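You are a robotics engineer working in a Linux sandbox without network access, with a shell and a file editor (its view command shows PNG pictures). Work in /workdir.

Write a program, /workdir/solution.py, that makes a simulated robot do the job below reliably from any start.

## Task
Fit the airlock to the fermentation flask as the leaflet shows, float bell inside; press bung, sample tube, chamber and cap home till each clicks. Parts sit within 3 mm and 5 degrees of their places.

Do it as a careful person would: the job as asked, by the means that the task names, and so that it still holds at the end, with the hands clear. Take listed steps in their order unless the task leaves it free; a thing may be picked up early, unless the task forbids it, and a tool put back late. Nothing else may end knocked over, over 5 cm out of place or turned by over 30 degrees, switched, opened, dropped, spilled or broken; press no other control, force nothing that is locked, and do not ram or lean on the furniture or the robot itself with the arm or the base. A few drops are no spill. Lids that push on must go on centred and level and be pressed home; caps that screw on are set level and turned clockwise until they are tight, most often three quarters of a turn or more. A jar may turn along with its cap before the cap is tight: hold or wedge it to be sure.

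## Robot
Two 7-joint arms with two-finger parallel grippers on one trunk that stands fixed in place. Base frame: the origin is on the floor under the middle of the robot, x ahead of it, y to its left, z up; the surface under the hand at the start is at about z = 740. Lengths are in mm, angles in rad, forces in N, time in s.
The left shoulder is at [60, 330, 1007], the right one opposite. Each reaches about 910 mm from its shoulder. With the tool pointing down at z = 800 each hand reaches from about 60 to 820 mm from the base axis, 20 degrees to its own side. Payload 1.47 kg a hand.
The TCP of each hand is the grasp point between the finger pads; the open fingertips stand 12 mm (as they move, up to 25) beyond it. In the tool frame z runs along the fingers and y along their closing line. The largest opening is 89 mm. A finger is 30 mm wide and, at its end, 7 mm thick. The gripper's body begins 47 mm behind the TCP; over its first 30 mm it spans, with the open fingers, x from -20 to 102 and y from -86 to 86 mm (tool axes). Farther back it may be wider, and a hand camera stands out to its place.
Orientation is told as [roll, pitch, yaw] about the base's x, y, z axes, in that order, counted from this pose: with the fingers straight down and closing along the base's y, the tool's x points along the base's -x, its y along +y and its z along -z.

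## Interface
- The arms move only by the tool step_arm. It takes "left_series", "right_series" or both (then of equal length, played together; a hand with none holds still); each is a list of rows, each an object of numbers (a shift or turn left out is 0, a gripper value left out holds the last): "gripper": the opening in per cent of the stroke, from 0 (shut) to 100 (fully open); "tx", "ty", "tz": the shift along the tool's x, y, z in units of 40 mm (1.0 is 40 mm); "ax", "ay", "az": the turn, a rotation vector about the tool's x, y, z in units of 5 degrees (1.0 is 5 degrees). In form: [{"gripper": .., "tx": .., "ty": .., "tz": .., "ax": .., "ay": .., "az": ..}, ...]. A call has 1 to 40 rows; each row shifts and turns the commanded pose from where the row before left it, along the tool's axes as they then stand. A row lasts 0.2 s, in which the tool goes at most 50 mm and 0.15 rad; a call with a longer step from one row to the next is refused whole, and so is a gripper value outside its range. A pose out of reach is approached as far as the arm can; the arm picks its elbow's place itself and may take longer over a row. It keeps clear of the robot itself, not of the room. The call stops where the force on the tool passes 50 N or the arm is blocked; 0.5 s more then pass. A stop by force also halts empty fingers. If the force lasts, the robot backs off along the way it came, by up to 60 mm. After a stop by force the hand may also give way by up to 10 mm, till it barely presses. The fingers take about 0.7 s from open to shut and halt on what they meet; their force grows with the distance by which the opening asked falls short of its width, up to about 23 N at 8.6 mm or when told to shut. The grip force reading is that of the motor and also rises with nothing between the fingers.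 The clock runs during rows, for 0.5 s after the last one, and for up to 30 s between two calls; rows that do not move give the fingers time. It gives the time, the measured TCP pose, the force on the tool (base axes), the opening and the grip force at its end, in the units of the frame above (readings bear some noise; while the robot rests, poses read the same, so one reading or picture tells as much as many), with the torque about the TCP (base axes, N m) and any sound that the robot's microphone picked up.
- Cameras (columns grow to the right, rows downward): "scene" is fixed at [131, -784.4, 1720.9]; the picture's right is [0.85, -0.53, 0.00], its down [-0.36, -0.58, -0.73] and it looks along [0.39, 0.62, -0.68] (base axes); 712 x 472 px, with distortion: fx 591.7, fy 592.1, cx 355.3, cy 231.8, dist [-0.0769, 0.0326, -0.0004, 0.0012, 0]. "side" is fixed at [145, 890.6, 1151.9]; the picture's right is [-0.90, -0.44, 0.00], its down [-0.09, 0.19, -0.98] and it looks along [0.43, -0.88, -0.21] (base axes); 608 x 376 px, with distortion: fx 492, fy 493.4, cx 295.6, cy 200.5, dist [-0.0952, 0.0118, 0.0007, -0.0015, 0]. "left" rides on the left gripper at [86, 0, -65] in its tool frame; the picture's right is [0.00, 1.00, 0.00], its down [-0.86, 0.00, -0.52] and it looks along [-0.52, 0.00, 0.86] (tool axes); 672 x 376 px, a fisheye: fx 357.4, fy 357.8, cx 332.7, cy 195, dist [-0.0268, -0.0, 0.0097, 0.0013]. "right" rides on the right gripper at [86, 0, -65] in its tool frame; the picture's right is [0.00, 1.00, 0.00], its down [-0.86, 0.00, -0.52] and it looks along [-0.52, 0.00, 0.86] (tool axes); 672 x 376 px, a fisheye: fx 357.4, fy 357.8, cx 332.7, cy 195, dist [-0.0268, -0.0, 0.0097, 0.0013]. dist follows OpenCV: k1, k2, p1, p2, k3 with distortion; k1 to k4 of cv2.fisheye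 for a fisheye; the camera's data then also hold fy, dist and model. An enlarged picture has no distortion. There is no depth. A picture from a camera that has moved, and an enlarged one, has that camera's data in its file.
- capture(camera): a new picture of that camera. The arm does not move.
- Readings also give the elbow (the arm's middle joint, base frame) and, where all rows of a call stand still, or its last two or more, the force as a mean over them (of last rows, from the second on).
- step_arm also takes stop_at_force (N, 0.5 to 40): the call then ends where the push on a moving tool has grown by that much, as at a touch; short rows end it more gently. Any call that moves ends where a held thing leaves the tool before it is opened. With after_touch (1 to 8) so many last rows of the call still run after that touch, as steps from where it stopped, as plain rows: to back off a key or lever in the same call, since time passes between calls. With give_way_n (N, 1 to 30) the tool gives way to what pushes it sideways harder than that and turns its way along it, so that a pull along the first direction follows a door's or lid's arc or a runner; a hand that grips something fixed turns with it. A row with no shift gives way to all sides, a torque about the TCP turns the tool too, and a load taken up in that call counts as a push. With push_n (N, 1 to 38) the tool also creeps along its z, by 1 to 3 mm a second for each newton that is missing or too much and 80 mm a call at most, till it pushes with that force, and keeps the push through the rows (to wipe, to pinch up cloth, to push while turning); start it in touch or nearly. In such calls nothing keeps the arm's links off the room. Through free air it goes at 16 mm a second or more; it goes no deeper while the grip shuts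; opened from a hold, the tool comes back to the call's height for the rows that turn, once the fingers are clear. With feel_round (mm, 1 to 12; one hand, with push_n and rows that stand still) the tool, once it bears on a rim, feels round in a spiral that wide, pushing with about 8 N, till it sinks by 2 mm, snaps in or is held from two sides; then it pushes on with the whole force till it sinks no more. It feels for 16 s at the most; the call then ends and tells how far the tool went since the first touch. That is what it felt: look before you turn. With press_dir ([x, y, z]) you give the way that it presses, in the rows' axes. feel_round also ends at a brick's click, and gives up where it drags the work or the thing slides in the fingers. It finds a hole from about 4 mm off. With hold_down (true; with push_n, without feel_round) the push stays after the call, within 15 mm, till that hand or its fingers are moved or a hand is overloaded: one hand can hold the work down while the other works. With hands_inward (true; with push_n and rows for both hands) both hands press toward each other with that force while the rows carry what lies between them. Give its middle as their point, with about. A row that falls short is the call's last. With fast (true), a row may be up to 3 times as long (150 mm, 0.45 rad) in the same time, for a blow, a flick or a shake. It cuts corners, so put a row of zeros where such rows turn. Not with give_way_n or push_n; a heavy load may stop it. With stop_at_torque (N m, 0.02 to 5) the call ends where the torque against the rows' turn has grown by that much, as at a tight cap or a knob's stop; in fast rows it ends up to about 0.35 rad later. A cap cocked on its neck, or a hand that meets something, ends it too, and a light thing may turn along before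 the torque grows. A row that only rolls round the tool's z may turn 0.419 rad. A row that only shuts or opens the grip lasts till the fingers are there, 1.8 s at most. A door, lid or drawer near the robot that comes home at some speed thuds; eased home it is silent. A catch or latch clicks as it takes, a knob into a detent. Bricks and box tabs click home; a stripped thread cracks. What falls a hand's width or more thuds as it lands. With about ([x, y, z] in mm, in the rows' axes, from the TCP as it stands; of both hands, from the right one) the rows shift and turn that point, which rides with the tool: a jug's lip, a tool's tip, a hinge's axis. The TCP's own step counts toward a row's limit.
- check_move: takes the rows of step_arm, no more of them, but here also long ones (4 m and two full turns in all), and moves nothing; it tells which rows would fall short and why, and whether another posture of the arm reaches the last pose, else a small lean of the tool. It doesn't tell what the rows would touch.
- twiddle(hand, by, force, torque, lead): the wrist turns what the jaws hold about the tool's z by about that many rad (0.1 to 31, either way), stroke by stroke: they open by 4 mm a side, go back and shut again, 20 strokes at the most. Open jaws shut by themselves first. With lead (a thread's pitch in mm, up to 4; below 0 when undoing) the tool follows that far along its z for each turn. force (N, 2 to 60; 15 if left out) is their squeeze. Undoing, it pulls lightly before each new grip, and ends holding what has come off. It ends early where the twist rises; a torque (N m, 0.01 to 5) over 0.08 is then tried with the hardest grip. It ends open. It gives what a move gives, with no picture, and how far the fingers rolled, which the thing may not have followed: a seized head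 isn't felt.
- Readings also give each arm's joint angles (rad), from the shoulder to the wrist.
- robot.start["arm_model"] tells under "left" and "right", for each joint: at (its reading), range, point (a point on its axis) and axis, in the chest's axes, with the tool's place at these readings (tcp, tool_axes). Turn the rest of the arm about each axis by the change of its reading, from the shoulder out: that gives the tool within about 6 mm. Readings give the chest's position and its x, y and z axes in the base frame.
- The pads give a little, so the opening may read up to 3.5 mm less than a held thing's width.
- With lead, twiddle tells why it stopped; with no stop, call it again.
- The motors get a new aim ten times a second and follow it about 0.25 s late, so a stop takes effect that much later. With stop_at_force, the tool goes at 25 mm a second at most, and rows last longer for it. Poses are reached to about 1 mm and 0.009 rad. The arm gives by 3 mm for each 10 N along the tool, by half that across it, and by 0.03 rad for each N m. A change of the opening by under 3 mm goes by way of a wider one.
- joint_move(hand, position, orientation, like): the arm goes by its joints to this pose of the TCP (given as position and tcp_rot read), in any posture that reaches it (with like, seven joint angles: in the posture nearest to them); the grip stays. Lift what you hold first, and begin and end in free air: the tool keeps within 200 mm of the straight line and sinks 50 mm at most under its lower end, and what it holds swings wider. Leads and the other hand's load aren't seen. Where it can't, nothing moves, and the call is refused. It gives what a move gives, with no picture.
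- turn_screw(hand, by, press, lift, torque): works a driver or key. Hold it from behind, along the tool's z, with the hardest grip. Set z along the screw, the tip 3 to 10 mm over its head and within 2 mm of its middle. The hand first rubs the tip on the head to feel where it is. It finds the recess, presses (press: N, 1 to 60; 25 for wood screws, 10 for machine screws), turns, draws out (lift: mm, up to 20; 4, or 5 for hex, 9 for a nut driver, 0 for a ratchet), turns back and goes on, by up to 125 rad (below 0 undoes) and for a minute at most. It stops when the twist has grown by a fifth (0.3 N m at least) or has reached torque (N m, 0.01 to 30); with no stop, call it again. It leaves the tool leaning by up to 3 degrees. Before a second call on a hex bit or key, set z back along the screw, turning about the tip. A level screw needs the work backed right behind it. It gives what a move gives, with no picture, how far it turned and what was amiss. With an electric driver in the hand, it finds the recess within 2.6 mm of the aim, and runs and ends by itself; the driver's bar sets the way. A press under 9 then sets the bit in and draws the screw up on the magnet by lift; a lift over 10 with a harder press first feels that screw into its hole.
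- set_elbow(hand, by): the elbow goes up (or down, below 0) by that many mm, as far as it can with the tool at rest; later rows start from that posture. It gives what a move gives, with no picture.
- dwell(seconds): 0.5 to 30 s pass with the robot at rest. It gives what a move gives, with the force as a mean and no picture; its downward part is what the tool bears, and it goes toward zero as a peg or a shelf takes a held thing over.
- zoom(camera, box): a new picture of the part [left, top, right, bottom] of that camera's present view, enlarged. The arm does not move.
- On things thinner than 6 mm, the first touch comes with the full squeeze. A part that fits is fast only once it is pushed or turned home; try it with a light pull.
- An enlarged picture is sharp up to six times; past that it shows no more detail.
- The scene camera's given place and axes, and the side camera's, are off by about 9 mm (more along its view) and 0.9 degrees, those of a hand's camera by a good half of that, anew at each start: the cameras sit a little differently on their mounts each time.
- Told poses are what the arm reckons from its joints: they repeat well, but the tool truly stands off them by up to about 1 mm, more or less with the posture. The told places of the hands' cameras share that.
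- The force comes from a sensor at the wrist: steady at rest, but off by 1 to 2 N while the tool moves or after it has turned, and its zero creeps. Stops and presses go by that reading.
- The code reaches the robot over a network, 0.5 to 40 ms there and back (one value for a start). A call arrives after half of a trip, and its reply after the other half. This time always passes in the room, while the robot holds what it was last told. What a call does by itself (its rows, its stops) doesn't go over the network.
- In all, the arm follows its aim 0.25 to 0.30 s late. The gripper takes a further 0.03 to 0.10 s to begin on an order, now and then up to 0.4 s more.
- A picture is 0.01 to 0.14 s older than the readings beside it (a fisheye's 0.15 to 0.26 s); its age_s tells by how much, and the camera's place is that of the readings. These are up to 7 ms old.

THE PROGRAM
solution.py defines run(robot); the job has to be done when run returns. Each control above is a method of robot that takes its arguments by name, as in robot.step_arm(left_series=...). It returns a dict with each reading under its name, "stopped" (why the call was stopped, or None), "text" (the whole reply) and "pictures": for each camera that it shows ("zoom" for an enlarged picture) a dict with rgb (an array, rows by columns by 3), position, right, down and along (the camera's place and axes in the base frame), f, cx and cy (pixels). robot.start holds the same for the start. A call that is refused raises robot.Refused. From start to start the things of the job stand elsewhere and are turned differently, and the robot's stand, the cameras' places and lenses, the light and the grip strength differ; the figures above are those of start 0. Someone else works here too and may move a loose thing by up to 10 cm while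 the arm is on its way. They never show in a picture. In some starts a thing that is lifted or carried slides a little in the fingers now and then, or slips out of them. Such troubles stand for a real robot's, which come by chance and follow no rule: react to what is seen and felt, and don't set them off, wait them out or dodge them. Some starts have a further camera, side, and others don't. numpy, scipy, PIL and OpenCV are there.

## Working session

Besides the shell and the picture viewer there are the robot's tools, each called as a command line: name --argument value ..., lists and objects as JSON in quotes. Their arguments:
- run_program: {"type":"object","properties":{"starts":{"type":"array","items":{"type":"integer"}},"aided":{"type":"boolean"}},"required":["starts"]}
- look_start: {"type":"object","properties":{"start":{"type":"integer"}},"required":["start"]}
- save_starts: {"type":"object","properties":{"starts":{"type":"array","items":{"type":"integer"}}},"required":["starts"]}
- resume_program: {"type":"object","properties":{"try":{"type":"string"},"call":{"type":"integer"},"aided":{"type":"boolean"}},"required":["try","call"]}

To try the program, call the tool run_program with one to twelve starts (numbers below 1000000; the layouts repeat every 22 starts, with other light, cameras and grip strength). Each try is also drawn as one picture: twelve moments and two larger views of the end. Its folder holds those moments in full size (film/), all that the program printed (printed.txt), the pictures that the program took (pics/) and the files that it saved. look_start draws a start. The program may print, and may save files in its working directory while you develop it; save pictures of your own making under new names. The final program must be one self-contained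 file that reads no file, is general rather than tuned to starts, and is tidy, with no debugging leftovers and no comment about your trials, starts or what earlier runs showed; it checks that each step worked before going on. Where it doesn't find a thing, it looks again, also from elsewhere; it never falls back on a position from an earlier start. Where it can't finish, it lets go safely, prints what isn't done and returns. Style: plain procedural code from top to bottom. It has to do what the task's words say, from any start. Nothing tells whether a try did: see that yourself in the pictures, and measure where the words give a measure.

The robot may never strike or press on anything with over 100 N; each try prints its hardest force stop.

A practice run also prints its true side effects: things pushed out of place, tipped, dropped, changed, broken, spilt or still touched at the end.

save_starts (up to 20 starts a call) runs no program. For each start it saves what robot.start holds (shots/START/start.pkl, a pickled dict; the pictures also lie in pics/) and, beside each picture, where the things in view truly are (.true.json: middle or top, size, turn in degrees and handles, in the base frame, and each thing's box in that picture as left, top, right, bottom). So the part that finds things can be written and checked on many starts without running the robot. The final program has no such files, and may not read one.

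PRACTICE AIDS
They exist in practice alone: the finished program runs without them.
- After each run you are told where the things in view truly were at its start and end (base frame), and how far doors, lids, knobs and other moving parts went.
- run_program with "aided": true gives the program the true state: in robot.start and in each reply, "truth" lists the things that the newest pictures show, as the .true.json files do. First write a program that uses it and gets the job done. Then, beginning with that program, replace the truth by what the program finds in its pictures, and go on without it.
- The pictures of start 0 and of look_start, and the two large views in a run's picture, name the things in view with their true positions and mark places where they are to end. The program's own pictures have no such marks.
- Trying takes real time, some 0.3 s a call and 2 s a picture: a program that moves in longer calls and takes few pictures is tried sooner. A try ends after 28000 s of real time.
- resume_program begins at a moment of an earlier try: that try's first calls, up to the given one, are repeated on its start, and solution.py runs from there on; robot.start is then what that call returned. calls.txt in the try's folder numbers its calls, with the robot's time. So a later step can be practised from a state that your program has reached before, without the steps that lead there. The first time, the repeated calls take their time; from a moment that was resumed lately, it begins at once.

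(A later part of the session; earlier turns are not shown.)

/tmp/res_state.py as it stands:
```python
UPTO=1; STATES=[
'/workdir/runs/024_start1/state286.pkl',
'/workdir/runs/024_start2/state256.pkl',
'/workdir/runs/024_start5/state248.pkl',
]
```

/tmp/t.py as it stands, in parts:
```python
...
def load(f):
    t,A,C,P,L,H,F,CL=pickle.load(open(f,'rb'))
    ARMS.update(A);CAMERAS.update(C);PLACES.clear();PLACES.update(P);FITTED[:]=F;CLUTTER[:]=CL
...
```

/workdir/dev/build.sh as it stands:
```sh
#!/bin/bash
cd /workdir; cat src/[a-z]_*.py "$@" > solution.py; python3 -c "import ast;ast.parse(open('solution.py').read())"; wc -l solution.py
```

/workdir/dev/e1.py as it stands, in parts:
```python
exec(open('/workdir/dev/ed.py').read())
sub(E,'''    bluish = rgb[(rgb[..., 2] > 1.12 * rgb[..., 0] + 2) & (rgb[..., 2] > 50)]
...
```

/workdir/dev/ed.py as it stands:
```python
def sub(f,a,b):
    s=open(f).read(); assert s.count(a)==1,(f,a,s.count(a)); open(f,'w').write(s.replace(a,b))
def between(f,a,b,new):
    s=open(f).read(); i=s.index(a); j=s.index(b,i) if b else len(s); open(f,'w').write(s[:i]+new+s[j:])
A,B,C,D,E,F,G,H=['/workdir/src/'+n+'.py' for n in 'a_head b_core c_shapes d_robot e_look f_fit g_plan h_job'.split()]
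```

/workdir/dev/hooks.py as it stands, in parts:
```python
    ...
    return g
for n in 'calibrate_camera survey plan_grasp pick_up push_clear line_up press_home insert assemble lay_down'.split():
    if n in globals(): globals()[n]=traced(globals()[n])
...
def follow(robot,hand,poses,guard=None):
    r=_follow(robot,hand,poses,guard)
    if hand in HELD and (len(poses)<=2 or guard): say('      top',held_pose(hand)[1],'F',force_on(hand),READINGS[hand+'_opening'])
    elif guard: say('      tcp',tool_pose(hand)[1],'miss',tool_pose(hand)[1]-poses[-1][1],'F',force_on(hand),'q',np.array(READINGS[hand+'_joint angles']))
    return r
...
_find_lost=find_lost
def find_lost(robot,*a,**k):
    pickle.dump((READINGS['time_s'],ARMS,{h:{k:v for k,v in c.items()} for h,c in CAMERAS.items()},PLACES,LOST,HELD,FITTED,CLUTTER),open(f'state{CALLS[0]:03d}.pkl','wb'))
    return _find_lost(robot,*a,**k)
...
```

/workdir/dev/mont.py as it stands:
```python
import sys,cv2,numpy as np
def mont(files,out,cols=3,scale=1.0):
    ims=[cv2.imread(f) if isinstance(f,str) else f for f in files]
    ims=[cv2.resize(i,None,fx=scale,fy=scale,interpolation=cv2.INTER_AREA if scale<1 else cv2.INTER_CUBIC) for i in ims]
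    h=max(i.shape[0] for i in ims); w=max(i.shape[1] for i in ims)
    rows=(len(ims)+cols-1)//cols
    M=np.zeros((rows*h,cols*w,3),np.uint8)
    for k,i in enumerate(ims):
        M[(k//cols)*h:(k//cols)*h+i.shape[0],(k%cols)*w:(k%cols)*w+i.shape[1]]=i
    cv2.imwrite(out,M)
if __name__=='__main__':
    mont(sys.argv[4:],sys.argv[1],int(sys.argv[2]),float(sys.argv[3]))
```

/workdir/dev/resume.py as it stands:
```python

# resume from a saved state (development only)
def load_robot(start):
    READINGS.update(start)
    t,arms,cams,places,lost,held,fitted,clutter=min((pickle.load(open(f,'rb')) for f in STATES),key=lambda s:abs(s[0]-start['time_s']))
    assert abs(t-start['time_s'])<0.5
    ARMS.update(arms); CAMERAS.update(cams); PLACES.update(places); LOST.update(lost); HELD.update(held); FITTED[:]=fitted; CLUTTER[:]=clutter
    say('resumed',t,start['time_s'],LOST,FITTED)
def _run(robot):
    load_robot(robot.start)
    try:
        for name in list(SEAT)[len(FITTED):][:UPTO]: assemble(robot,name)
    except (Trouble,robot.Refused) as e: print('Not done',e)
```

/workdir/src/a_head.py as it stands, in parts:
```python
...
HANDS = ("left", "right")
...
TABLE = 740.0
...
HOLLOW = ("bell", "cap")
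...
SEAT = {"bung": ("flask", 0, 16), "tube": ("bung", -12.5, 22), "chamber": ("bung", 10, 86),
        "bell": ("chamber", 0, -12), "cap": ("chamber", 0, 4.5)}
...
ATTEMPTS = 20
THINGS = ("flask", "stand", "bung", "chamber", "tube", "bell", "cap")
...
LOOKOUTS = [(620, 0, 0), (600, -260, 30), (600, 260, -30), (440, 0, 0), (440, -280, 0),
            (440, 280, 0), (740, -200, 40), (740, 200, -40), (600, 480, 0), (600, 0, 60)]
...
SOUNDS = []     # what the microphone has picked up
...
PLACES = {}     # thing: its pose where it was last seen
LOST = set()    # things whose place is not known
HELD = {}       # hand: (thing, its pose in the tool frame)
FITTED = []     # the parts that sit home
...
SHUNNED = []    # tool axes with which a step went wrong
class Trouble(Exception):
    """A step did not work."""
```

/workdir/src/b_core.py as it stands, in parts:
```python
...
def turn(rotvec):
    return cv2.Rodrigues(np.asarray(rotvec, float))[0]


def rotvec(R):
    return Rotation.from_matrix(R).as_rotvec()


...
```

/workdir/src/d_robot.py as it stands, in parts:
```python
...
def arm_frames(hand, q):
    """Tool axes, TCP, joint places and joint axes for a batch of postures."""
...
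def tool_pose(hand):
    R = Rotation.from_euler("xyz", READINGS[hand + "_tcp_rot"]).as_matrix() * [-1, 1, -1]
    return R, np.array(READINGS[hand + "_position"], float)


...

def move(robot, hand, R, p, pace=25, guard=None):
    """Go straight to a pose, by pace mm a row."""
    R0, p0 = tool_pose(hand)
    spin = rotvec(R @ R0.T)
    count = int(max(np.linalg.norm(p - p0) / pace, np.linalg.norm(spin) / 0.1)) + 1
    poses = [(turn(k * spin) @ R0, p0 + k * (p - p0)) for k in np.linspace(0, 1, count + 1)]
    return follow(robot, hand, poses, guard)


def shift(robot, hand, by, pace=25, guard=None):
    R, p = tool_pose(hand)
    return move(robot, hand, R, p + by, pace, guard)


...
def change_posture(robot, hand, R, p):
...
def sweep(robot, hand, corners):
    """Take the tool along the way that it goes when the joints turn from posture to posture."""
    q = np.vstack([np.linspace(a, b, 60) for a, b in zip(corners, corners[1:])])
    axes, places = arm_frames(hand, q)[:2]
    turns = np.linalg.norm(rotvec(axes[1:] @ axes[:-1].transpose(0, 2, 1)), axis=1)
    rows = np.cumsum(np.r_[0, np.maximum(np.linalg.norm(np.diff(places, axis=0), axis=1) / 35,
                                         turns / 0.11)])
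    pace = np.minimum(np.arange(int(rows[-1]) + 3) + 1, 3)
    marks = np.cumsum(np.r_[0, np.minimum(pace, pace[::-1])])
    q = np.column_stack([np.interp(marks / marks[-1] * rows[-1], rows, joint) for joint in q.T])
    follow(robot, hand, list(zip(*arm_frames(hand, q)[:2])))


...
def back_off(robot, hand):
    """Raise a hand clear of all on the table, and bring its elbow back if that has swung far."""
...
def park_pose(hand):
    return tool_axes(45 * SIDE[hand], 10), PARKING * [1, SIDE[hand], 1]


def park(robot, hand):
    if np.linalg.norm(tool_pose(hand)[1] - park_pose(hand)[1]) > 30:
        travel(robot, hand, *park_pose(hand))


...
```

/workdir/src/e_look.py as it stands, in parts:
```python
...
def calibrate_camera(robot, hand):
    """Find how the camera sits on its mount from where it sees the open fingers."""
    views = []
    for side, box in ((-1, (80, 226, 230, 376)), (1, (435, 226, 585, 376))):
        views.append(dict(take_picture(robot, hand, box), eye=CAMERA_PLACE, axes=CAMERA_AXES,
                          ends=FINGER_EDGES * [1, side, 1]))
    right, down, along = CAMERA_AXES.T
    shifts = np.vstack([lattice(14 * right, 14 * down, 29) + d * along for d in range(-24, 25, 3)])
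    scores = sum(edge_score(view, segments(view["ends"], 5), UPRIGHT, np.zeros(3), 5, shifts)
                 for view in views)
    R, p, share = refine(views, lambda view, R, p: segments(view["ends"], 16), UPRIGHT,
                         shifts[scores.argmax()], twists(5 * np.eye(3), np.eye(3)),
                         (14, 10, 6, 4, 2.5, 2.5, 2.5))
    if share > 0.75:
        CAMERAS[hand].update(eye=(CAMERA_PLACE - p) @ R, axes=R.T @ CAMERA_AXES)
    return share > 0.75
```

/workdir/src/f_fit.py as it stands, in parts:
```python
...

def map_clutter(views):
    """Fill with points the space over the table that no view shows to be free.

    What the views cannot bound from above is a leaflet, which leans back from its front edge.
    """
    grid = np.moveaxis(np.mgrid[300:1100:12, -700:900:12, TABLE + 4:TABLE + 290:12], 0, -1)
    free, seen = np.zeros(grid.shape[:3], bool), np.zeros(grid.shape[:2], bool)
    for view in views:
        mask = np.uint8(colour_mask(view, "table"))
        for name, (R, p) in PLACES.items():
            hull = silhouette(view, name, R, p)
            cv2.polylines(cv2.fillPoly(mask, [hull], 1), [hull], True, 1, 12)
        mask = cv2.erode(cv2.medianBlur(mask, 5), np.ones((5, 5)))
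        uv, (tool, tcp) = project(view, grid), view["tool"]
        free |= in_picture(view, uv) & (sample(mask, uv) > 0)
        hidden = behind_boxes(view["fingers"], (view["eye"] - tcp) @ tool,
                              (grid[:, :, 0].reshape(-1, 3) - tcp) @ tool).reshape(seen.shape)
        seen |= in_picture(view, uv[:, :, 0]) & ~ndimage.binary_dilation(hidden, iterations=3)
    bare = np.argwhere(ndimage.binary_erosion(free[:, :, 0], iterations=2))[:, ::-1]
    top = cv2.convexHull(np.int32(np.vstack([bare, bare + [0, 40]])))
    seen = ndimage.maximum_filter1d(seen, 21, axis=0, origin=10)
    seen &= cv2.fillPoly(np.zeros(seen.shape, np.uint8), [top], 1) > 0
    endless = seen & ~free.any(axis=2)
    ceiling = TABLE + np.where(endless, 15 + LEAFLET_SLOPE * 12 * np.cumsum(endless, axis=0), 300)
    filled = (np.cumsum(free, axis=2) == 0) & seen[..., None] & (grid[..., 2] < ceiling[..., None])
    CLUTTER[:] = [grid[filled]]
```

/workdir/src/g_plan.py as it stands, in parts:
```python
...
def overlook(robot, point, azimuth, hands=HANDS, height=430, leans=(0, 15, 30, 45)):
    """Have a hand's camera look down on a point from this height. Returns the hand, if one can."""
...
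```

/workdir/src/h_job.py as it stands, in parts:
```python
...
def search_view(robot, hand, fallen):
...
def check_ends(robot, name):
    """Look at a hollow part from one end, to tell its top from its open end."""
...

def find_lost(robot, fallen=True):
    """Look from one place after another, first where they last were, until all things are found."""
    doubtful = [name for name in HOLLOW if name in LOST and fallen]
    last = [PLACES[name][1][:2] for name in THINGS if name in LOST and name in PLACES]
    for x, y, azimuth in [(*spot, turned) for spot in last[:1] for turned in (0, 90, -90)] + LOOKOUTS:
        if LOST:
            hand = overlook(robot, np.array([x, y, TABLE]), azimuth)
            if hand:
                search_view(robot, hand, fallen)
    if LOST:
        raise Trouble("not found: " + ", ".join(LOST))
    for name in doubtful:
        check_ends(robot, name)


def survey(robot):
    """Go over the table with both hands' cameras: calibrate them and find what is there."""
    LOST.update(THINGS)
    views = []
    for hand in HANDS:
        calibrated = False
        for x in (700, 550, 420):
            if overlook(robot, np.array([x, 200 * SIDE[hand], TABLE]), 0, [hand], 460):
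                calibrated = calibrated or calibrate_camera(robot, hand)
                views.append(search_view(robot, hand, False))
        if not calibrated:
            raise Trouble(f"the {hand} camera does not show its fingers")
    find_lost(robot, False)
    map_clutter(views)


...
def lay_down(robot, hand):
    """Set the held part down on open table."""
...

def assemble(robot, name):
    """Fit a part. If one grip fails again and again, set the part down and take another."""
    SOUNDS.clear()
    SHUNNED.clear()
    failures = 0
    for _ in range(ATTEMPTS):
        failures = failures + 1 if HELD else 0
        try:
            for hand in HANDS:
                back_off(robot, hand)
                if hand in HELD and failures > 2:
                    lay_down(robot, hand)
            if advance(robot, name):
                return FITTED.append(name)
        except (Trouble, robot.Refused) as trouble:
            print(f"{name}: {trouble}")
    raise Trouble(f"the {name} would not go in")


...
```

```bash
cd /workdir && cat > dev/e2.py <<'EOF'
exec(open('/workdir/dev/ed.py').read())
between(D,'def move(robot','def shift(','''def straight(hand, R, p, pace=25):
    """The poses on the straight way from where a hand is to a pose, pace mm apart."""
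    R0, p0 = tool_pose(hand)
    spin = rotvec(R @ R0.T)
    count = int(max(np.linalg.norm(p - p0) / pace, np.linalg.norm(spin) / 0.1)) + 1
    return [(turn(k * spin) @ R0, p0 + k * (p - p0)) for k in np.linspace(0, 1, count + 1)]


def move(robot, hand, R, p, pace=25, guard=None):
    return follow(robot, hand, straight(hand, R, p, pace), guard)


''')
sub(D,'''    follow(robot, hand, list(zip(*arm_frames(hand, q)[:2])))
''','''    poses = list(zip(*arm_frames(hand, q)[:2]))
    follow(robot, hand, straight(hand, *poses[0], 10) + poses[1:])
''')
sub(A,'''    """A step did not work."""
''','''    """A step did not work."""


class Defeat(Exception):
    """The job cannot be finished."""
''')
between(H,'def find_lost','def survey','''def find_lost(robot, fallen=True):
    """Look from one place after another until all things are found, at need with each camera.

    The search begins where a lost thing last was, or else at the stand.
    """
    doubtful = [name for name in HOLLOW if name in LOST and fallen]
    for hands in (HANDS, HANDS[:1], HANDS[1:]):
        known = [name for name in THINGS if name in LOST] + ["stand"]
        last = [PLACES[name][1][:2] for name in known if name in PLACES][:1]
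        for x, y, azimuth in [(*spot, turned) for spot in last for turned in (0, 90, -90)] + LOOKOUTS:
            hand = LOST and overlook(robot, np.array([x, y, TABLE]), azimuth, hands)
            if hand:
                search_view(robot, hand, fallen)
    if LOST:
        raise Defeat("not found: " + ", ".join(LOST))
    for name in doubtful:
        check_ends(robot, name)


''')
sub(H,'''    views = []
    for hand in HANDS:
        calibrated = False
''','''    views = []
    for hand in HANDS:
        change_posture(robot, hand, *park_pose(hand))
    for hand in HANDS:
        calibrated = False
''')
sub(H,'''    map_clutter(views)
''','''    map_clutter(views)
    return True
''')
between(H,'def assemble',None,'''def put_away(robot):
    for hand in list(HELD):
        lay_down(robot, hand)
    for hand in HANDS:
        park(robot, hand)
    return True


def persist(robot, task, step):
    """Repeat a step until it works. If one grip fails again and again, set its part down."""
    SOUNDS.clear()
    SHUNNED.clear()
    failures = 0
    for _ in range(ATTEMPTS):
        failures = failures + 1 if HELD else 0
        try:
            for hand in HANDS:
                back_off(robot, hand)
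                if hand in HELD and failures > 2:
                    lay_down(robot, hand)
            if step(robot):
                return
        except (Trouble, robot.Refused) as trouble:
            print(f"{task}: {trouble}")
    raise Defeat(f"{task} failed")


def run(robot):
    load_robot(robot.start)
    try:
        persist(robot, "finding the things", survey)
        for name in SEAT:
            persist(robot, f"fitting the {name}", partial(advance, name=name))
            FITTED.append(name)
    except Defeat as defeat:
        print("Not done:", ", ".join(name for name in SEAT if name not in FITTED), "-", defeat)
    with suppress(Defeat):
        persist(robot, "putting the hands away", put_away)
''')
EOF
python3 dev/e2.py && sed -i 's/insert assemble lay_down/insert persist lay_down/' dev/hooks.py && cat dev/res.sh && grep -n "def run" -A25 dev/res*.py | head -50; python3 - <<'EOF'
import pickle,os,numpy as np
P=[]
for s in os.listdir('/workdir/shots'):
    st=pickle.load(open(f'/workdir/shots/{s}/start.pkl','rb'))
    P.append([*st['left_position'],*st['right_position'],st['left_opening'],st['right_opening'],*st['left_joint angles'],*st['right_joint angles']])
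P=np.array(P); np.set_printoptions(precision=1,suppress=True,linewidth=200); print(P.min(0)); print(P.max(0))
EOF
```

```text
#!/bin/bash
# res.sh parts run:call ...
cd /workdir; n=$1; shift; echo "UPTO=$n; STATES=[" > /tmp/res_state.py
for a in "$@"; do f=$(ls /workdir/runs/${a%:*}/state$(printf %03d ${a#*:}).pkl) || exit 1; echo "'$f'," >> /tmp/res_state.py
python3 - $f ${a%:*} <<'X'
import pickle,sys
t=pickle.load(open(sys.argv[1],'rb'))[0]
print(sys.argv[2],[l.strip() for l in open(f'/workdir/runs/{sys.argv[2]}/calls.txt') if abs(float(l.split()[1])-t)<0.06])
X
done; echo "]" >> /tmp/res_state.py; dev/build.sh dev/hooks.py dev/resume.py /tmp/res_state.py
[ 303.6   14.6 1059.   308.1 -652.3 1079.4   88.7   88.7   -1.7   -1.    -0.8    1.4   -0.6    1.4   -2.8   -1.4   -0.9   -0.8    1.3   -0.5    1.4   -2.6]
[ 471.9  633.1 1188.8  486.3    9.1 1188.6   89.    89.     1.5    0.1    1.1    2.2    0.4    1.9    2.7    1.5    0.2    0.9    2.2    0.4    1.9    2.7]
```

```bash
cd /workdir && cat dev/resume.py && sed -i 's/assemble(robot, *name)/(persist(robot,name,partial(advance,name=name)),FITTED.append(name))/' dev/resume.py && dev/build.sh dev/hooks.py
```

```text
# resume from a saved state (development only)
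def load_robot(start):
    READINGS.update(start)
    t,arms,cams,places,lost,held,fitted,clutter=min((pickle.load(open(f,'rb')) for f in STATES),key=lambda s:abs(s[0]-start['time_s']))
    assert abs(t-start['time_s'])<0.5
    ARMS.update(arms); CAMERAS.update(cams); PLACES.update(places); LOST.update(lost); HELD.update(held); FITTED[:]=fitted; CLUTTER[:]=clutter
    say('resumed',t,start['time_s'],LOST,FITTED)
def _run(robot):
    load_robot(robot.start)
    try:
        for name in list(SEAT)[len(FITTED):][:UPTO]: assemble(robot,name)
    except (Trouble,robot.Refused) as e: print('Not done',e)
1755 solution.py
```

run_program --starts '[118,24,213,250,22,240,33,235,290,258,273,276]' --aided true

```text
start 118: the program ran to its end; ended at 416 s after 277 calls; force stops 0; side effects: none; picture: runs/038_start118/film.png
truly, at the start (base frame, mm): fermentation flask middle [595.0, 117.0, 822.0], turned -86.0 degrees; float bell middle [554.0, 249.0, 757.0], turned -165.0 degrees; silicone bung middle [670.0, 340.0, 756.0], turned 114.0 degrees; sample tube middle [626.0, -125.0, 825.0], turned -106.0 degrees; airlock chamber middle [606.0, -192.0, 909.0], turned -106.0 degrees; airlock cap middle [683.0, -23.0, 746.0], turned -96.0 degrees
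truly, at the end (base frame, mm): fermentation flask middle [595.0, 117.0, 822.0], turned -86.0 degrees; float bell middle [585.0, 116.0, 978.0], turned -171.0 degrees; silicone bung middle [595.0, 117.0, 905.0], turned -176.0 degrees; sample tube middle [608.0, 118.0, 871.0], turned 28.0 degrees; airlock chamber middle [585.0, 117.0, 955.0], turned -70.0 degrees; airlock cap middle [585.0, 117.0, 1005.0], turned -65.0 degrees; gas sachet middle [575.0, 530.0, 792.0], turned -90.0 degrees
fitting the bung: stopped in row 10 (left hand): the held thing left the tool; the commanded pose is now the measured one
RESULT ['bung', 'tube', 'chamber', 'bell', 'cap']

start 24: the program ran to its end; ended at 287 s after 206 calls; force stops 0; side effects: none; picture: runs/038_start24/film.png
truly, at the start (base frame, mm): fermentation flask middle [417.0, -159.0, 822.0], turned 13.0 degrees; float bell middle [637.0, 217.0, 757.0], turned 180.0 degrees; silicone bung middle [700.0, -38.0, 756.0], turned 82.0 degrees; sample tube middle [582.0, -200.0, 825.0], turned -52.0 degrees; airlock chamber middle [625.0, -255.0, 909.0], turned -52.0 degrees; airlock cap middle [730.0, -128.0, 746.0], turned 139.0 degrees; tube stand middle [603.0, -227.0, 807.0], turned -52.0 degrees
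truly, at the end (base frame, mm): fermentation flask middle [417.0, -158.0, 822.0], turned 14.0 degrees; float bell middle [418.0, -149.0, 978.0], turned 131.0 degrees; silicone bung middle [417.0, -158.0, 905.0], turned 86.0 degrees; sample tube middle [416.0, -171.0, 871.0], turned -21.0 degrees; airlock chamber middle [418.0, -148.0, 955.0], turned -20.0 degrees; airlock cap middle [418.0, -148.0, 1005.0], turned -145.0 degrees; clamp nut middle [540.0, 615.0, 748.0], turned 0.0 degrees
RESULT ['bung', 'tube', 'chamber', 'bell', 'cap']

start 213: the program ran to its end; ended at 316 s after 218 calls; force stops 0; side effects: none; picture: runs/038_start213/film.png
truly, at the start (base frame, mm): fermentation flask middle [591.0, 117.0, 822.0], turned 150.0 degrees; float bell middle [666.0, -52.0, 757.0], turned 108.0 degrees; silicone bung middle [621.0, 279.0, 756.0], turned -100.0 degrees; sample tube middle [734.0, -144.0, 825.0], turned -95.0 degrees; airlock chamber middle [727.0, -214.0, 909.0], turned -95.0 degrees; airlock cap middle [635.0, -185.0, 746.0], turned 156.0 degrees; gas sachet middle [575.0, 430.0, 792.0], turned -90.0 degrees
truly, at the end (base frame, mm): fermentation flask middle [592.0, 117.0, 822.0], turned 151.0 degrees; float bell middle [591.0, 106.0, 978.0], turned 68.0 degrees; silicone bung middle [592.0, 117.0, 905.0], turned -90.0 degrees; sample tube middle [592.0, 129.0, 871.0], turned -1.0 degrees; airlock chamber middle [591.0, 107.0, 955.0], turned -61.0 degrees; airlock cap middle [591.0, 107.0, 1005.0], turned 149.0 degrees
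RESULT ['bung', 'tube', 'chamber', 'bell', 'cap']

start 250: the program ran to its end; ended at 302 s after 209 calls; force stops 0; side effects: none; picture: runs/038_start250/film.png
truly, at the start (base frame, mm): fermentation flask middle [595.0, 117.0, 822.0], turned -86.0 degrees; float bell middle [554.0, 249.0, 757.0], turned -165.0 degrees; silicone bung middle [670.0, 340.0, 756.0], turned 114.0 degrees; sample tube middle [626.0, -125.0, 825.0], turned -106.0 degrees; airlock chamber middle [606.0, -192.0, 909.0], turned -106.0 degrees; airlock cap middle [683.0, -23.0, 746.0], turned -96.0 degrees; gas sachet middle [575.0, 530.0, 792.0], turned -90.0 degrees
truly, at the end (base frame, mm): fermentation flask middle [595.0, 117.0, 822.0], turned -86.0 degrees; float bell middle [593.0, 126.0, 978.0], turned -162.0 degrees; silicone bung middle [595.0, 117.0, 905.0], turned 106.0 degrees; sample tube middle [598.0, 105.0, 871.0], turned -56.0 degrees; airlock chamber middle [592.0, 127.0, 955.0], turned -65.0 degrees; airlock cap middle [592.0, 127.0, 1005.0], turned -32.0 degrees; gas sachet middle [575.0, 530.0, 792.0], turned -90.0 degrees
RESULT ['bung', 'tube', 'chamber', 'bell', 'cap']

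start 22: the program ran to its end; ended at 307 s after 223 calls; force stops 0; side effects: none; picture: runs/038_start22/film.png
truly, at the start (base frame, mm): fermentation flask middle [541.0, -215.0, 822.0], turned 152.0 degrees; float bell middle [642.0, 46.0, 757.0], turned 11.0 degrees; silicone bung middle [671.0, 136.0, 756.0], turned 34.0 degrees; sample tube middle [709.0, -167.0, 825.0], turned -100.0 degrees; airlock chamber middle [696.0, -236.0, 909.0], turned -100.0 degrees; airlock cap middle [689.0, -84.0, 746.0], turned -94.0 degrees; tube stand middle [703.0, -201.0, 807.0], turned -100.0 degrees
truly, at the end (base frame, mm): fermentation flask middle [541.0, -215.0, 822.0], turned 152.0 degrees; float bell middle [548.0, -208.0, 978.0], turned -29.0 degrees; silicone bung middle [541.0, -215.0, 905.0], turned 43.0 degrees; sample tube middle [531.0, -223.0, 871.0], turned -30.0 degrees; airlock chamber middle [548.0, -208.0, 955.0], turned -86.0 degrees; airlock cap middle [548.0, -208.0, 1005.0], turned -128.0 degrees
RESULT ['bung', 'tube', 'chamber', 'bell', 'cap']

start 240: the program ran to its end; ended at 311 s after 225 calls; force stops 0; side effects: none; picture: runs/038_start240/film.png
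truly, at the start (base frame, mm): fermentation flask middle [653.0, 1.0, 822.0], turned -130.0 degrees; float bell middle [521.0, -25.0, 757.0], turned -164.0 degrees; silicone bung middle [706.0, 258.0, 756.0], turned 143.0 degrees; sample tube middle [717.0, -155.0, 825.0], turned -115.0 degrees; airlock chamber middle [687.0, -218.0, 909.0], turned -115.0 degrees; airlock cap middle [356.0, 34.0, 746.0], turned 121.0 degrees; gas sachet middle [525.0, 430.0, 792.0], turned -90.0 degrees; sachet stand middle [525.0, 430.0, 755.0], turned -90.0 degrees
truly, at the end (base frame, mm): fermentation flask middle [653.0, 1.0, 822.0], turned -130.0 degrees; float bell middle [646.0, 10.0, 978.0], turned -153.0 degrees; silicone bung middle [653.0, 1.0, 905.0], turned 128.0 degrees; sample tube middle [661.0, -9.0, 871.0], turned -25.0 degrees; airlock chamber middle [647.0, 9.0, 955.0], turned -93.0 degrees; airlock cap middle [647.0, 9.0, 1005.0], turned 51.0 degrees; gas sachet middle [525.0, 430.0, 792.0], turned -90.0 degrees; clamp nut middle [490.0, 665.0, 748.0], turned 0.0 degrees; culture dish middle [515.0, 560.0, 747.0], turned -75.0 degrees
RESULT ['bung', 'tube', 'chamber', 'bell', 'cap']

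start 33: the program ran to its end; ended at 350 s after 246 calls; force stops 0; side effects: none; picture: runs/038_start33/film.png
truly, at the start (base frame, mm): fermentation flask middle [468.0, 97.0, 822.0], turned -133.0 degrees; float bell middle [590.0, -29.0, 757.0], turned -98.0 degrees; silicone bung middle [437.0, -111.0, 756.0], turned 54.0 degrees; sample tube middle [596.0, -147.0, 825.0], turned -103.0 degrees; airlock chamber middle [581.0, -215.0, 909.0], turned -103.0 degrees; airlock cap middle [632.0, 30.0, 746.0], turned -106.0 degrees; tube stand middle [589.0, -181.0, 807.0], turned -103.0 degrees
truly, at the end (base frame, mm): fermentation flask middle [468.0, 97.0, 822.0], turned -133.0 degrees; float bell middle [458.0, 101.0, 978.0], turned -100.0 degrees; silicone bung middle [468.0, 97.0, 905.0], turned 159.0 degrees; sample tube middle [479.0, 92.0, 871.0], turned -52.0 degrees; airlock chamber middle [458.0, 101.0, 955.0], turned -58.0 degrees; airlock cap middle [458.0, 101.0, 1005.0], turned -121.0 degrees; gas sachet middle [525.0, 480.0, 792.0], turned -90.0 degrees; culture dish middle [515.0, 610.0, 747.0], turned -75.0 degrees; clamp nut middle [490.0, 715.0, 748.0], turned 0.0 degrees
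fitting the bung: stopped in row 11 (left hand): the held thing left the tool; the commanded pose is now the measured one
RESULT ['bung', 'tube', 'chamber', 'bell', 'cap']

start 235: the program ran to its end; ended at 309 s after 217 calls; force stops 0; side effects: none; picture: runs/038_start235/film.png
truly, at the start (base frame, mm): fermentation flask middle [591.0, 117.0, 822.0], turned 150.0 degrees; float bell middle [666.0, -52.0, 757.0], turned 108.0 degrees; silicone bung middle [621.0, 279.0, 756.0], turned -100.0 degrees; sample tube middle [734.0, -144.0, 825.0], turned -95.0 degrees; airlock chamber middle [727.0, -214.0, 909.0], turned -95.0 degrees; airlock cap middle [635.0, -185.0, 746.0], turned 156.0 degrees; gas sachet middle [575.0, 430.0, 792.0], turned -90.0 degrees; sachet stand middle [575.0, 430.0, 755.0], turned -90.0 degrees
truly, at the end (base frame, mm): fermentation flask middle [591.0, 117.0, 822.0], turned 150.0 degrees; float bell middle [594.0, 107.0, 978.0], turned 68.0 degrees; silicone bung middle [591.0, 117.0, 905.0], turned -74.0 degrees; sample tube middle [588.0, 129.0, 871.0], turned -2.0 degrees; airlock chamber middle [594.0, 107.0, 955.0], turned -55.0 degrees; airlock cap middle [594.0, 107.0, 1005.0], turned -157.0 degrees
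RESULT ['bung', 'tube', 'chamber', 'bell', 'cap']

start 290: the program ran to its end; ended at 294 s after 209 calls; force stops 0; side effects: none; picture: runs/038_start290/film.png
truly, at the start (base frame, mm): fermentation flask middle [674.0, 365.0, 822.0], turned -115.0 degrees; float bell middle [476.0, 219.0, 757.0], turned 88.0 degrees; silicone bung middle [623.0, 145.0, 756.0], turned -155.0 degrees; sample tube middle [619.0, -48.0, 825.0], turned -84.0 degrees; airlock chamber middle [627.0, -117.0, 909.0], turned -84.0 degrees; airlock cap middle [737.0, -35.0, 746.0], turned 1.0 degrees
truly, at the end (base frame, mm): fermentation flask middle [674.0, 366.0, 822.0], turned -115.0 degrees; float bell middle [670.0, 358.0, 978.0], turned 55.0 degrees; silicone bung middle [674.0, 366.0, 905.0], turned -117.0 degrees; sample tube middle [680.0, 377.0, 871.0], turned 41.0 degrees; airlock chamber middle [670.0, 357.0, 955.0], turned -46.0 degrees; airlock cap middle [670.0, 357.0, 1005.0], turned 36.0 degrees; gas sachet middle [575.0, 580.0, 792.0], turned -90.0 degrees
RESULT ['bung', 'tube', 'chamber', 'bell', 'cap']

start 258: the program ran to its end; ended at 288 s after 222 calls; force stops 0; side effects: none; picture: runs/038_start258/film.png
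truly, at the start (base frame, mm): fermentation flask middle [649.0, -105.0, 822.0], turned 7.0 degrees; float bell middle [538.0, 87.0, 757.0], turned 158.0 degrees; silicone bung middle [448.0, 169.0, 756.0], turned 69.0 degrees; sample tube middle [581.0, -244.0, 825.0], turned -103.0 degrees; airlock chamber middle [565.0, -312.0, 909.0], turned -103.0 degrees; airlock cap middle [529.0, -1.0, 746.0], turned -136.0 degrees; tube stand middle [573.0, -278.0, 807.0], turned -103.0 degrees
truly, at the end (base frame, mm): fermentation flask middle [650.0, -105.0, 822.0], turned 7.0 degrees; float bell middle [654.0, -96.0, 978.0], turned 121.0 degrees; silicone bung middle [650.0, -105.0, 905.0], turned 63.0 degrees; sample tube middle [644.0, -116.0, 871.0], turned -8.0 degrees; airlock chamber middle [654.0, -96.0, 955.0], turned -88.0 degrees; airlock cap middle [654.0, -96.0, 1005.0], turned -111.0 degrees; clamp nut middle [490.0, 615.0, 748.0], turned 0.0 degrees; culture dish middle [515.0, 510.0, 747.0], turned -75.0 degrees
RESULT ['bung', 'tube', 'chamber', 'bell', 'cap']

start 273: the program ran to its end; ended at 502 s after 329 calls; force stops 0; side effects: none; picture: runs/038_start273/film.png
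truly, at the start (base frame, mm): fermentation flask middle [705.0, -40.0, 822.0], turned 64.0 degrees; float bell middle [565.0, 257.0, 757.0], turned -127.0 degrees; silicone bung middle [510.0, -7.0, 756.0], turned -142.0 degrees; sample tube middle [683.0, -214.0, 825.0], turned -63.0 degrees; airlock chamber middle [715.0, -276.0, 909.0], turned -63.0 degrees; airlock cap middle [716.0, 115.0, 746.0], turned 13.0 degrees
truly, at the end (base frame, mm): fermentation flask middle [705.0, -40.0, 822.0], turned 64.0 degrees; float bell middle [695.0, -41.0, 978.0], turned 130.0 degrees; silicone bung middle [705.0, -40.0, 905.0], turned -174.0 degrees; sample tube middle [718.0, -38.0, 871.0], turned -1.0 degrees; airlock chamber middle [696.0, -41.0, 955.0], turned -42.0 degrees; airlock cap middle [696.0, -41.0, 1005.0], turned 18.0 degrees
fitting the bell: stopped in row 12 (right hand): the held thing left the tool; the commanded pose is now the measured one
fitting the bell: stopped in row 9 (right hand): the held thing left the tool; the commanded pose is now the measured one
RESULT ['bung', 'tube', 'chamber', 'bell', 'cap']

start 276: the program ran to its end; ended at 322 s after 226 calls; force stops 0; side effects: none; picture: runs/038_start276/film.png
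truly, at the start (base frame, mm): fermentation flask middle [612.0, 85.0, 822.0], turned -60.0 degrees; float bell middle [679.0, 259.0, 757.0], turned -46.0 degrees; silicone bung middle [758.0, 269.0, 756.0], turned 73.0 degrees; sample tube middle [603.0, -94.0, 825.0], turned -67.0 degrees; airlock chamber middle [631.0, -158.0, 909.0], turned -67.0 degrees; airlock cap middle [775.0, 46.0, 746.0], turned -124.0 degrees; tube stand middle [617.0, -126.0, 807.0], turned -67.0 degrees
truly, at the end (base frame, mm): fermentation flask middle [612.0, 84.0, 822.0], turned -60.0 degrees; float bell middle [618.0, 93.0, 978.0], turned -67.0 degrees; silicone bung middle [612.0, 84.0, 905.0], turned 66.0 degrees; sample tube middle [607.0, 73.0, 871.0], turned -45.0 degrees; airlock chamber middle [616.0, 94.0, 955.0], turned -30.0 degrees; airlock cap middle [616.0, 94.0, 1005.0], turned -145.0 degrees
fitting the bung: the bung is not where it was
RESULT ['bung', 'tube', 'chamber', 'bell', 'cap']
```

```bash
cd /workdir && for d in runs/038_*; do echo "$d: calib $(grep -c calibrate_camera $d/log.txt) unreached $(grep -c UNREACHED $d/log.txt) refused $(grep -c REFUSED $d/log.txt) moved $(grep -c MOVED $d/log.txt) jm $(grep -c joint_move $d/log.txt) press $(grep -c press_home $d/log.txt) lay $(grep -c lay_down $d/log.txt) heard $(grep HEARD $d/log.txt | awk '{print $3}' | sort | uniq -c | tr -s ' \n' ' ') low: $(grep ' fit[0-9]' $d/log.txt | awk '$4<0.6{printf "%s:%s:%s ",$2,$3,$4}')"; done; grep -h MOVED runs/038_*/log.txt | cut -c1-150
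```

```text
runs/038_start118: calib 2 unreached 0 refused 0 moved 0 jm 6 press 0 lay 1 heard  4 snap 1 thud  low: fit2:stand:0.24 fit7:chamber:0.08 fit22:bung:0.36 fit23:bung:0.37 fit24:bung:0.40 fit25:bung:0.39 
runs/038_start213: calib 2 unreached 0 refused 0 moved 0 jm 6 press 0 lay 0 heard  4 snap  low: fit2:stand:0.19 fit5:stand:0.22 fit7:chamber:0.08 fit42:flask:0.56 fit49:chamber:0.46 
runs/038_start22: calib 2 unreached 0 refused 0 moved 0 jm 5 press 0 lay 0 heard  4 snap  low: fit1:stand:0.19 fit5:stand:0.23 fit8:chamber:0.12 fit22:tube:0.59 
runs/038_start235: calib 2 unreached 0 refused 0 moved 0 jm 6 press 0 lay 0 heard  4 snap  low: fit2:stand:0.19 fit5:stand:0.23 fit7:chamber:0.13 fit54:cap:0.59 
runs/038_start24: calib 2 unreached 0 refused 0 moved 0 jm 4 press 0 lay 0 heard  4 snap  low: fit1:stand:0.21 fit5:stand:0.27 fit7:chamber:0.14 
runs/038_start240: calib 2 unreached 0 refused 0 moved 0 jm 5 press 0 lay 0 heard  4 snap  low: fit1:flask:0.36 fit2:stand:0.22 fit3:stand:0.39 fit6:stand:0.27 fit10:chamber:0.09 
runs/038_start250: calib 2 unreached 0 refused 0 moved 0 jm 5 press 0 lay 0 heard  4 snap  low: fit2:stand:0.27 fit7:chamber:0.06 
runs/038_start258: calib 2 unreached 0 refused 0 moved 0 jm 4 press 0 lay 0 heard  4 snap  low: fit2:stand:0.25 fit5:stand:0.26 fit8:chamber:0.11 
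runs/038_start273: calib 2 unreached 0 refused 0 moved 0 jm 5 press 0 lay 3 heard  4 snap 1 thud  low: fit2:stand:0.23 fit5:stand:0.28 fit8:chamber:0.19 
runs/038_start276: calib 2 unreached 0 refused 0 moved 1 jm 4 press 0 lay 0 heard  4 snap  low: fit11:bung:0.06 fit12:bung:0.08 
runs/038_start290: calib 2 unreached 0 refused 0 moved 0 jm 6 press 0 lay 0 heard  4 snap  low: 
runs/038_start33: calib 2 unreached 0 refused 0 moved 1 jm 6 press 0 lay 0 heard  4 snap  low: fit1:stand:0.24 fit4:stand:0.29 fit8:chamber:0.16 
[55|39]    MOVED bung (37, [758.0, 269.0, 756.0]) -> [756.0, 212.0, 756.0] 0
[85|58]    MOVED bung (47, [437.0, -111.0, 756.0]) -> [454.0, -92.0, 764.0] 68
```

View /workdir/runs/038_start273/film.png

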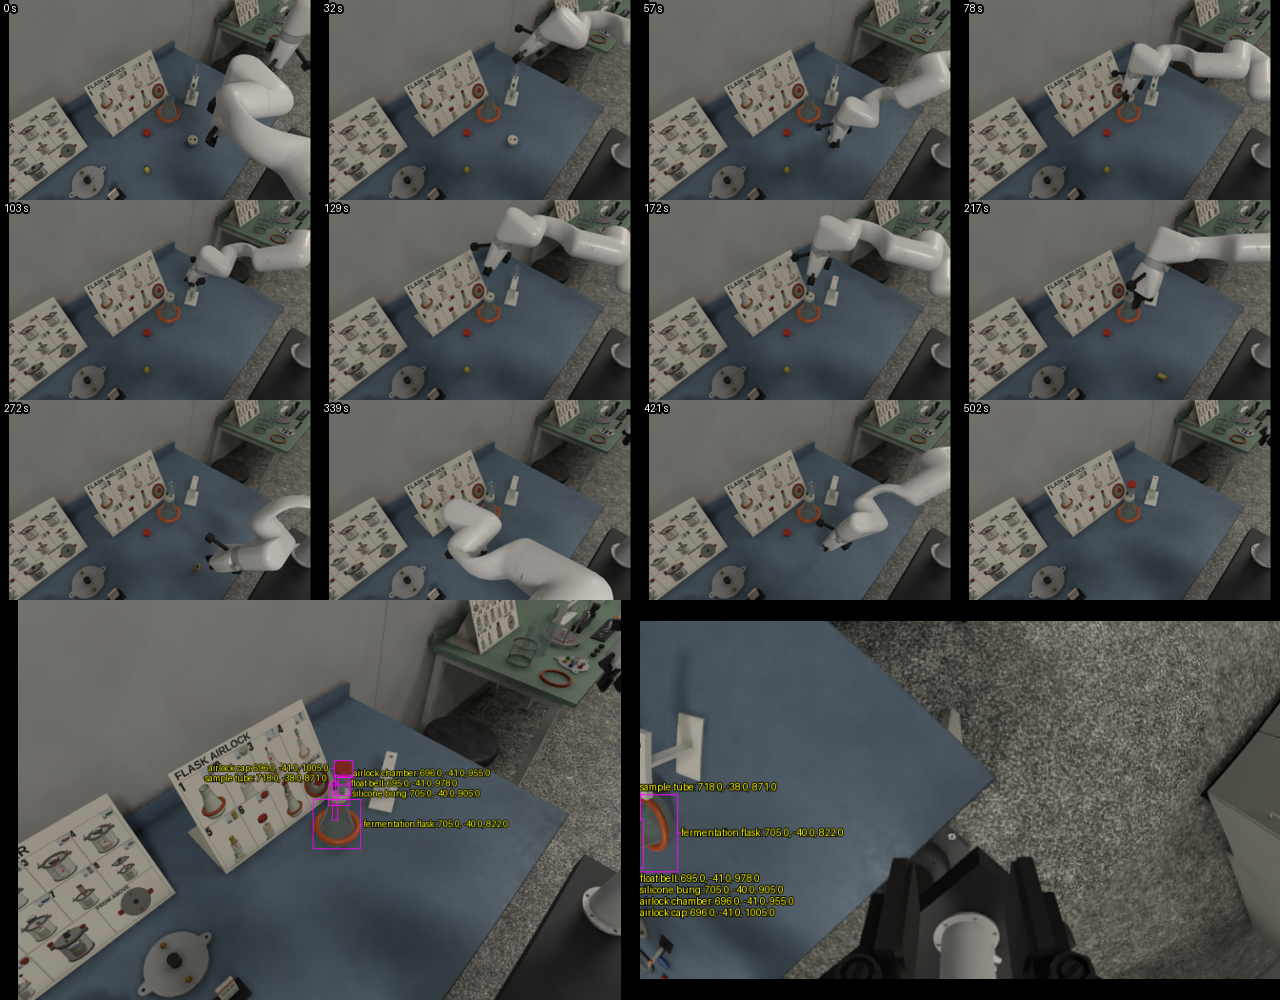

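```bash
cd /workdir && grep -E "fit(2[0-9]|30) |rest bung|ENDS" runs/038_start118/log.txt | sed -n 8,30p | cut -c1-150; grep -E "fit(4[0-9]|5[01]) " runs/038_start213/log.txt | cut -c1-150; grep -E "ENDS|plan_grasp|lay_down|TROUBLE|rest bell" runs/038_start273/log.txt | cut -c1-150; python3 dev/mont.py dev/m.png 4 0.7 runs/038_start118/f02[2-7]_*.jpg runs/038_start213/f04[29]_*.jpg
```

```text
[97|65]       rest bung 1.00 [664.6 450.3 740.4] err [0.6 0.2 0.4] tilt 180/180
[131|82]    fit20 bung 0.73 n298 [431.3 -42.3 766.1] d[ 1.1 -0.8  0.1] tilt 89.3 err [ 0.3 -0.3  0.9] tilt 90 cpu 0.4
[131|82]       rest bung 0.73 [431.3 -42.3 766.1] err [ 0.3 -0.3  0.9] tilt 89/90
[131|83]    fit21 bung 0.68 n299 [431.3 -42.3 766.2] d[ 0.  -0.   0.1] tilt 88.8 err [ 0.3 -0.3  0.9] tilt 90 cpu 0.2
[131|83]       rest bung 0.68 [431.3 -42.3 766.2] err [ 0.3 -0.3  0.9] tilt 89/90
[131|84]    fit22 bung 0.36 n238 [246.9  37.8 770.1] d[23.  -4.   4.1] tilt 68.0 err [-198.6   98.8   -0.9] tilt 90 cpu 0.6
[131|84]       rest bung 0.36 [246.9  37.8 770.1] err [-198.6   98.8   -0.9] tilt 68/90
[131|85]    fit23 bung 0.37 n235 [246.8  37.8 770.1] d[-0.1 -0.  -0. ] tilt 67.9 err [-198.4  100.1   -0.9] tilt 90 cpu 0.2
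[131|85]       rest bung 0.37 [246.8  37.8 770.1] err [-198.4  100.1   -0.9] tilt 68/90
[131|86]    fit24 bung 0.40 n278 [242.1 -96.  770.1] d[18.6 20.2  4.1] tilt 68.0 err [-195.8  -51.1   -0.9] tilt 90 cpu 0.6
[131|86]       rest bung 0.40 [242.1 -96.  770.1] err [-195.8  -51.1   -0.9] tilt 68/90
[131|87]    fit25 bung 0.39 n276 [239.5 -96.  770.1] d[-2.6 -0.   0. ] tilt 68.0 err [-199.2  -50.6   -0.9] tilt 90 cpu 0.3
[131|87]       rest bung 0.39 [239.5 -96.  770.1] err [-199.2  -50.6   -0.9] tilt 68/90
[148|92]    fit26 flask 0.88 n230 [594.4 118.7 905. ] d[-1.3  2.1  0.1] tilt 0.0 err [-0.6  1.7  0.5] tilt 0 cpu 0.1
[148|93]    fit27 stand 0.94 n244 [ 615.7 -157.2  874.8] d[-0.1  0.8 -0.2] tilt 0.0 err [-0.3  0.8  0.3] tilt 0 cpu 0.1
[155|96]    fit28 bung 0.77 n221 [431.7 -41.6 766.4] d[0.4 0.7 0. ] tilt 89.2 err [0.6 0.4 1.1] tilt 90 cpu 0.3
[155|96]       rest bung 0.90 [431.7 -42.6 766.1] err [ 0.5 -0.6  1. ] tilt 90/90
[158|98]    fit29 bung 0.89 n178 [429.8 -42.2 765.9] d[-1.9  0.4 -0.1] tilt 89.8 err [-1.4 -0.2  0.9] tilt 90 cpu 0.2
[158|98]       rest bung 0.90 [429.8 -42.2 765.9] err [-1.4 -0.2  0.9] tilt 90/90
[160|100]    fit30 bung 0.92 n170 [431.8 -42.2 766.2] d[ 2.  -0.1  0.3] tilt 89.8 err [ 0.7 -0.2  1.2] tilt 90 cpu 0.2
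[160|100]       rest bung 0.93 [431.8 -42.3 766.2] err [ 0.7 -0.3  1.2] tilt 90/90
[199|130]       rest bung 0.97 [595.1 118.  920.3] err [ 0.2  1.  -0.7] tilt 0/0
[236|151]       rest bung 0.95 [594.8 116.8 919.2] err [-0.2 -0.2 -1.8] tilt 0/0
[190|135]    fit40 bung 0.89 n186 [590.7 117.  921.1] d[-0.1 -0.   0.5] tilt 0.4 err [-0.2  0.1  0.1] tilt 0 cpu 0.2
[200|143]    fit41 chamber 0.85 n559 [ 590.6  106.9 1007.5] d[-0.  -0.1  0.3] tilt 0.1 err [-0.4 -0.   0.5] tilt 0 cpu 0.2
[218|148]    fit42 flask 0.56 n142 [590.6 113.9 905.7] d[-1.1 -5.1 -0.1] tilt 0.0 err [-0.4 -3.1  1.2] tilt 0 cpu 0.1
[218|149]    fit43 stand 0.90 n257 [ 731.5 -179.6  875.4] d[ 1.  -2.8  0. ] tilt 0.0 err [ 0.5 -0.6  0.9] tilt 0 cpu 0.1
[221|151]    fit44 bell 0.86 n301 [666.6 -52.  775. ] d[-1.9  2.9 -0. ] tilt 0.3 err [ 0.5 -0.1  0.5] tilt 0 cpu 0.1
[224|153]    fit45 bell 0.86 n313 [666.8 -51.4 774.9] d[ 0.2  0.6 -0.3] tilt 0.4 err [0.8 0.4 0.4] tilt 0 cpu 0.1
[226|155]    fit46 bell 0.87 n321 [666.7 -51.5 774.7] d[-0. -0. -0.] tilt 0.4 err [0.7 0.4 0.2] tilt 0 cpu 0.1
[232|160]    fit47 bell 0.86 n280 [666.  -51.8 825.8] d[-0.3 -0.5  0.4] tilt 0.8 err [-0.1 -0.   0.3] tilt 1 cpu 0.2
[238|163]    fit48 bell 0.84 n280 [ 582.5  118.6 1072. ] d[ 0.1 -0.   0.1] tilt 0.2 err [-0.4  0.5  0.5] tilt 1 cpu 0.1
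[238|164]    fit49 chamber 0.46 n531 [ 589.4  107.2 1002.6] d[-0.1  1.6  0.1] tilt 0.4 err [-1.2  0.3 -4.4] tilt 0 cpu 0.2
[240|166]    fit50 bell 0.83 n280 [ 583.5  119.2 1077.4] d[0. 0. 0.] tilt 0.2 err [-0.4  0.1 -0.1] tilt 1 cpu 0.2
[240|167]    fit51 chamber 0.89 n531 [ 591.4  107.1 1007.3] d[0.  0.1 0. ] tilt 0.3 err [ 0.2 -0.1  0.3] tilt 0 cpu 0.1
[16|12]       rest bell 0.89 [565. 255. 775.] err [-0.  -2.   0.5] tilt 0/0
[42|34] plan_grasp ['bung'] -> right az 43 tilt 10 lean 10 reach 15 open 70 cpu 0.9
[89|73] plan_grasp ['tube'] -> right az -35 tilt 20 lean 20 reach 19 open 30 cpu 0.9
[142|109] plan_grasp ['chamber'] -> right az 9 tilt 10 lean 10 reach 42 open 53 cpu 0.9
[182|143] plan_grasp ['bell'] -> right az 46 tilt 20 lean 20 reach 10 open 39 cpu 1.3
[193|148]       rest bell 0.90 [564.8 256.7 775.1] err [-0.2 -0.2  0.6] tilt 0/0
[196|150]       rest bell 0.87 [565.3 256.5 775.5] err [ 0.2 -0.5  1. ] tilt 0/0
[198|152]       rest bell 0.89 [564.8 255.6 773.6] err [-0.3 -1.4 -0.9] tilt 0/0
[208|159] TROUBLE in line_up stopped in row 12 (right hand): the held thing left the tool; the commanded pose is now the measured one
[217|165]       rest bell 0.90 [352.7  96.  750.5] err [-0.7 -1.4  0.5] tilt 90/90
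[229|169]       rest bell 0.97 [353.5  96.3 750.3] err [ 0.1 -1.1  0.4] tilt 90/90
[229|169]    ENDS bell spread 0.63 rim 0.21 view angle 46 shown 1.00 axis [-9.5 -3.2 -0.1] truth 90
[229|169] plan_grasp ['bell'] -> right az 19 tilt 50 lean -40 reach 24 open 39 cpu 2.5
[249|176]       rest bell 0.82 [352.9  97.3 749.6] err [-0.5 -0.2 -0.5] tilt 90/90
[252|178]       rest bell 0.75 [352.5  97.6 750. ] err [-0.9  0.1 -0.1] tilt 90/90
[254|180]       rest bell 0.79 [352.7  97.2 750.2] err [-0.7 -0.4 -0. ] tilt 89/90
[264|188] TROUBLE in lay_down stopped in row 9 (right hand): the held thing left the tool; the commanded pose is now the measured one
[269|192]       rest bell 0.99 [408.4  90.1 740. ] err [-0.6  0.   0.5] tilt 180/180
[272|194]       rest bell 1.00 [409.2  90.  740.2] err [ 0.3 -0.1  0.7] tilt 180/180
[272|194]    ENDS bell spread 1.50 rim 0.16 view angle 0 shown 1.00 axis [ -0.   0. -10.] truth 180
[272|194] plan_grasp ['bell'] -> left az -39 tilt 30 lean 150 reach 51 open 39 cpu 5.8
[296|200]       rest bell 0.89 [408.8  90.5 739.5] err [-0.   0.3 -0. ] tilt 179/180
[299|202]       rest bell 0.85 [409.1  90.9 739.9] err [0.4 0.7 0.4] tilt 179/180
[301|204]       rest bell 0.80 [407.9  91.2 739.1] err [-0.9  1.  -0.4] tilt 179/180
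[324|217] lay_down ['left'] ->  cpu 0.1
[332|221]       rest bell 0.70 [495.   75.9 750.6] err [ 0.5 -1.   0.5] tilt 90/89
[332|222]       rest bell 0.72 [494.5  75.8 750.6] err [-0.  -1.2  0.6] tilt 90/89
[336|224]       rest bell 0.93 [494.8  75.4 749.9] err [ 0.4 -1.5 -0.5] tilt 89/89
[336|224]    ENDS bell spread 0.14 rim 0.15 view angle 45 shown 1.00 axis [2.5 9.7 0.2] truth 89
[336|224] plan_grasp ['bell'] -> left az -105 tilt 49 lean -40 reach 24 open 39 cpu 1.5
[351|230]       rest bell 0.87 [494.1  77.1 749.5] err [-0.5  0.2 -0.9] tilt 89/89
[354|232]       rest bell 0.80 [494.8  77.1 750.5] err [0.3 0.2 0. ] tilt 89/89
[356|234]       rest bell 0.76 [494.2  76.9 749.6] err [-0.3 -0.  -0.9] tilt 88/89
[378|247] lay_down ['left'] ->  cpu 0.1
[385|251]       rest bell 1.00 [489.2  58.9 740. ] err [-0.8 -1.1  0.5] tilt 180/0
[389|254]       rest bell 1.00 [489.2  59.5 739.1] err [-0.8 -0.5 -0.4] tilt 180/0
[389|254]    ENDS bell spread 0.03 rim 0.11 view angle 2 shown 1.00 axis [-0.  0. 10.] truth 0
[389|254] plan_grasp ['bell'] -> right az 3 tilt 20 lean 20 reach 10 open 39 cpu 1.7
[408|261]       rest bell 0.99 [489.3  59.8 774.7] err [-0.8 -0.2  0.2] tilt 0/0
[411|263]       rest bell 0.90 [489.7  59.4 775. ] err [-0.3 -0.6  0.5] tilt 0/0
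[413|265]       rest bell 0.88 [489.6  61.2 774.6] err [-0.5  1.2  0.1] tilt 0/0
[439|288]       rest bell 0.91 [694.3 -41.1 995.1] err [-0.8 -1.1 -0.4] tilt 0/0
[442|290] plan_grasp ['cap'] -> left az -38 tilt 20 lean 20 reach 12 open 60 cpu 0.8
```

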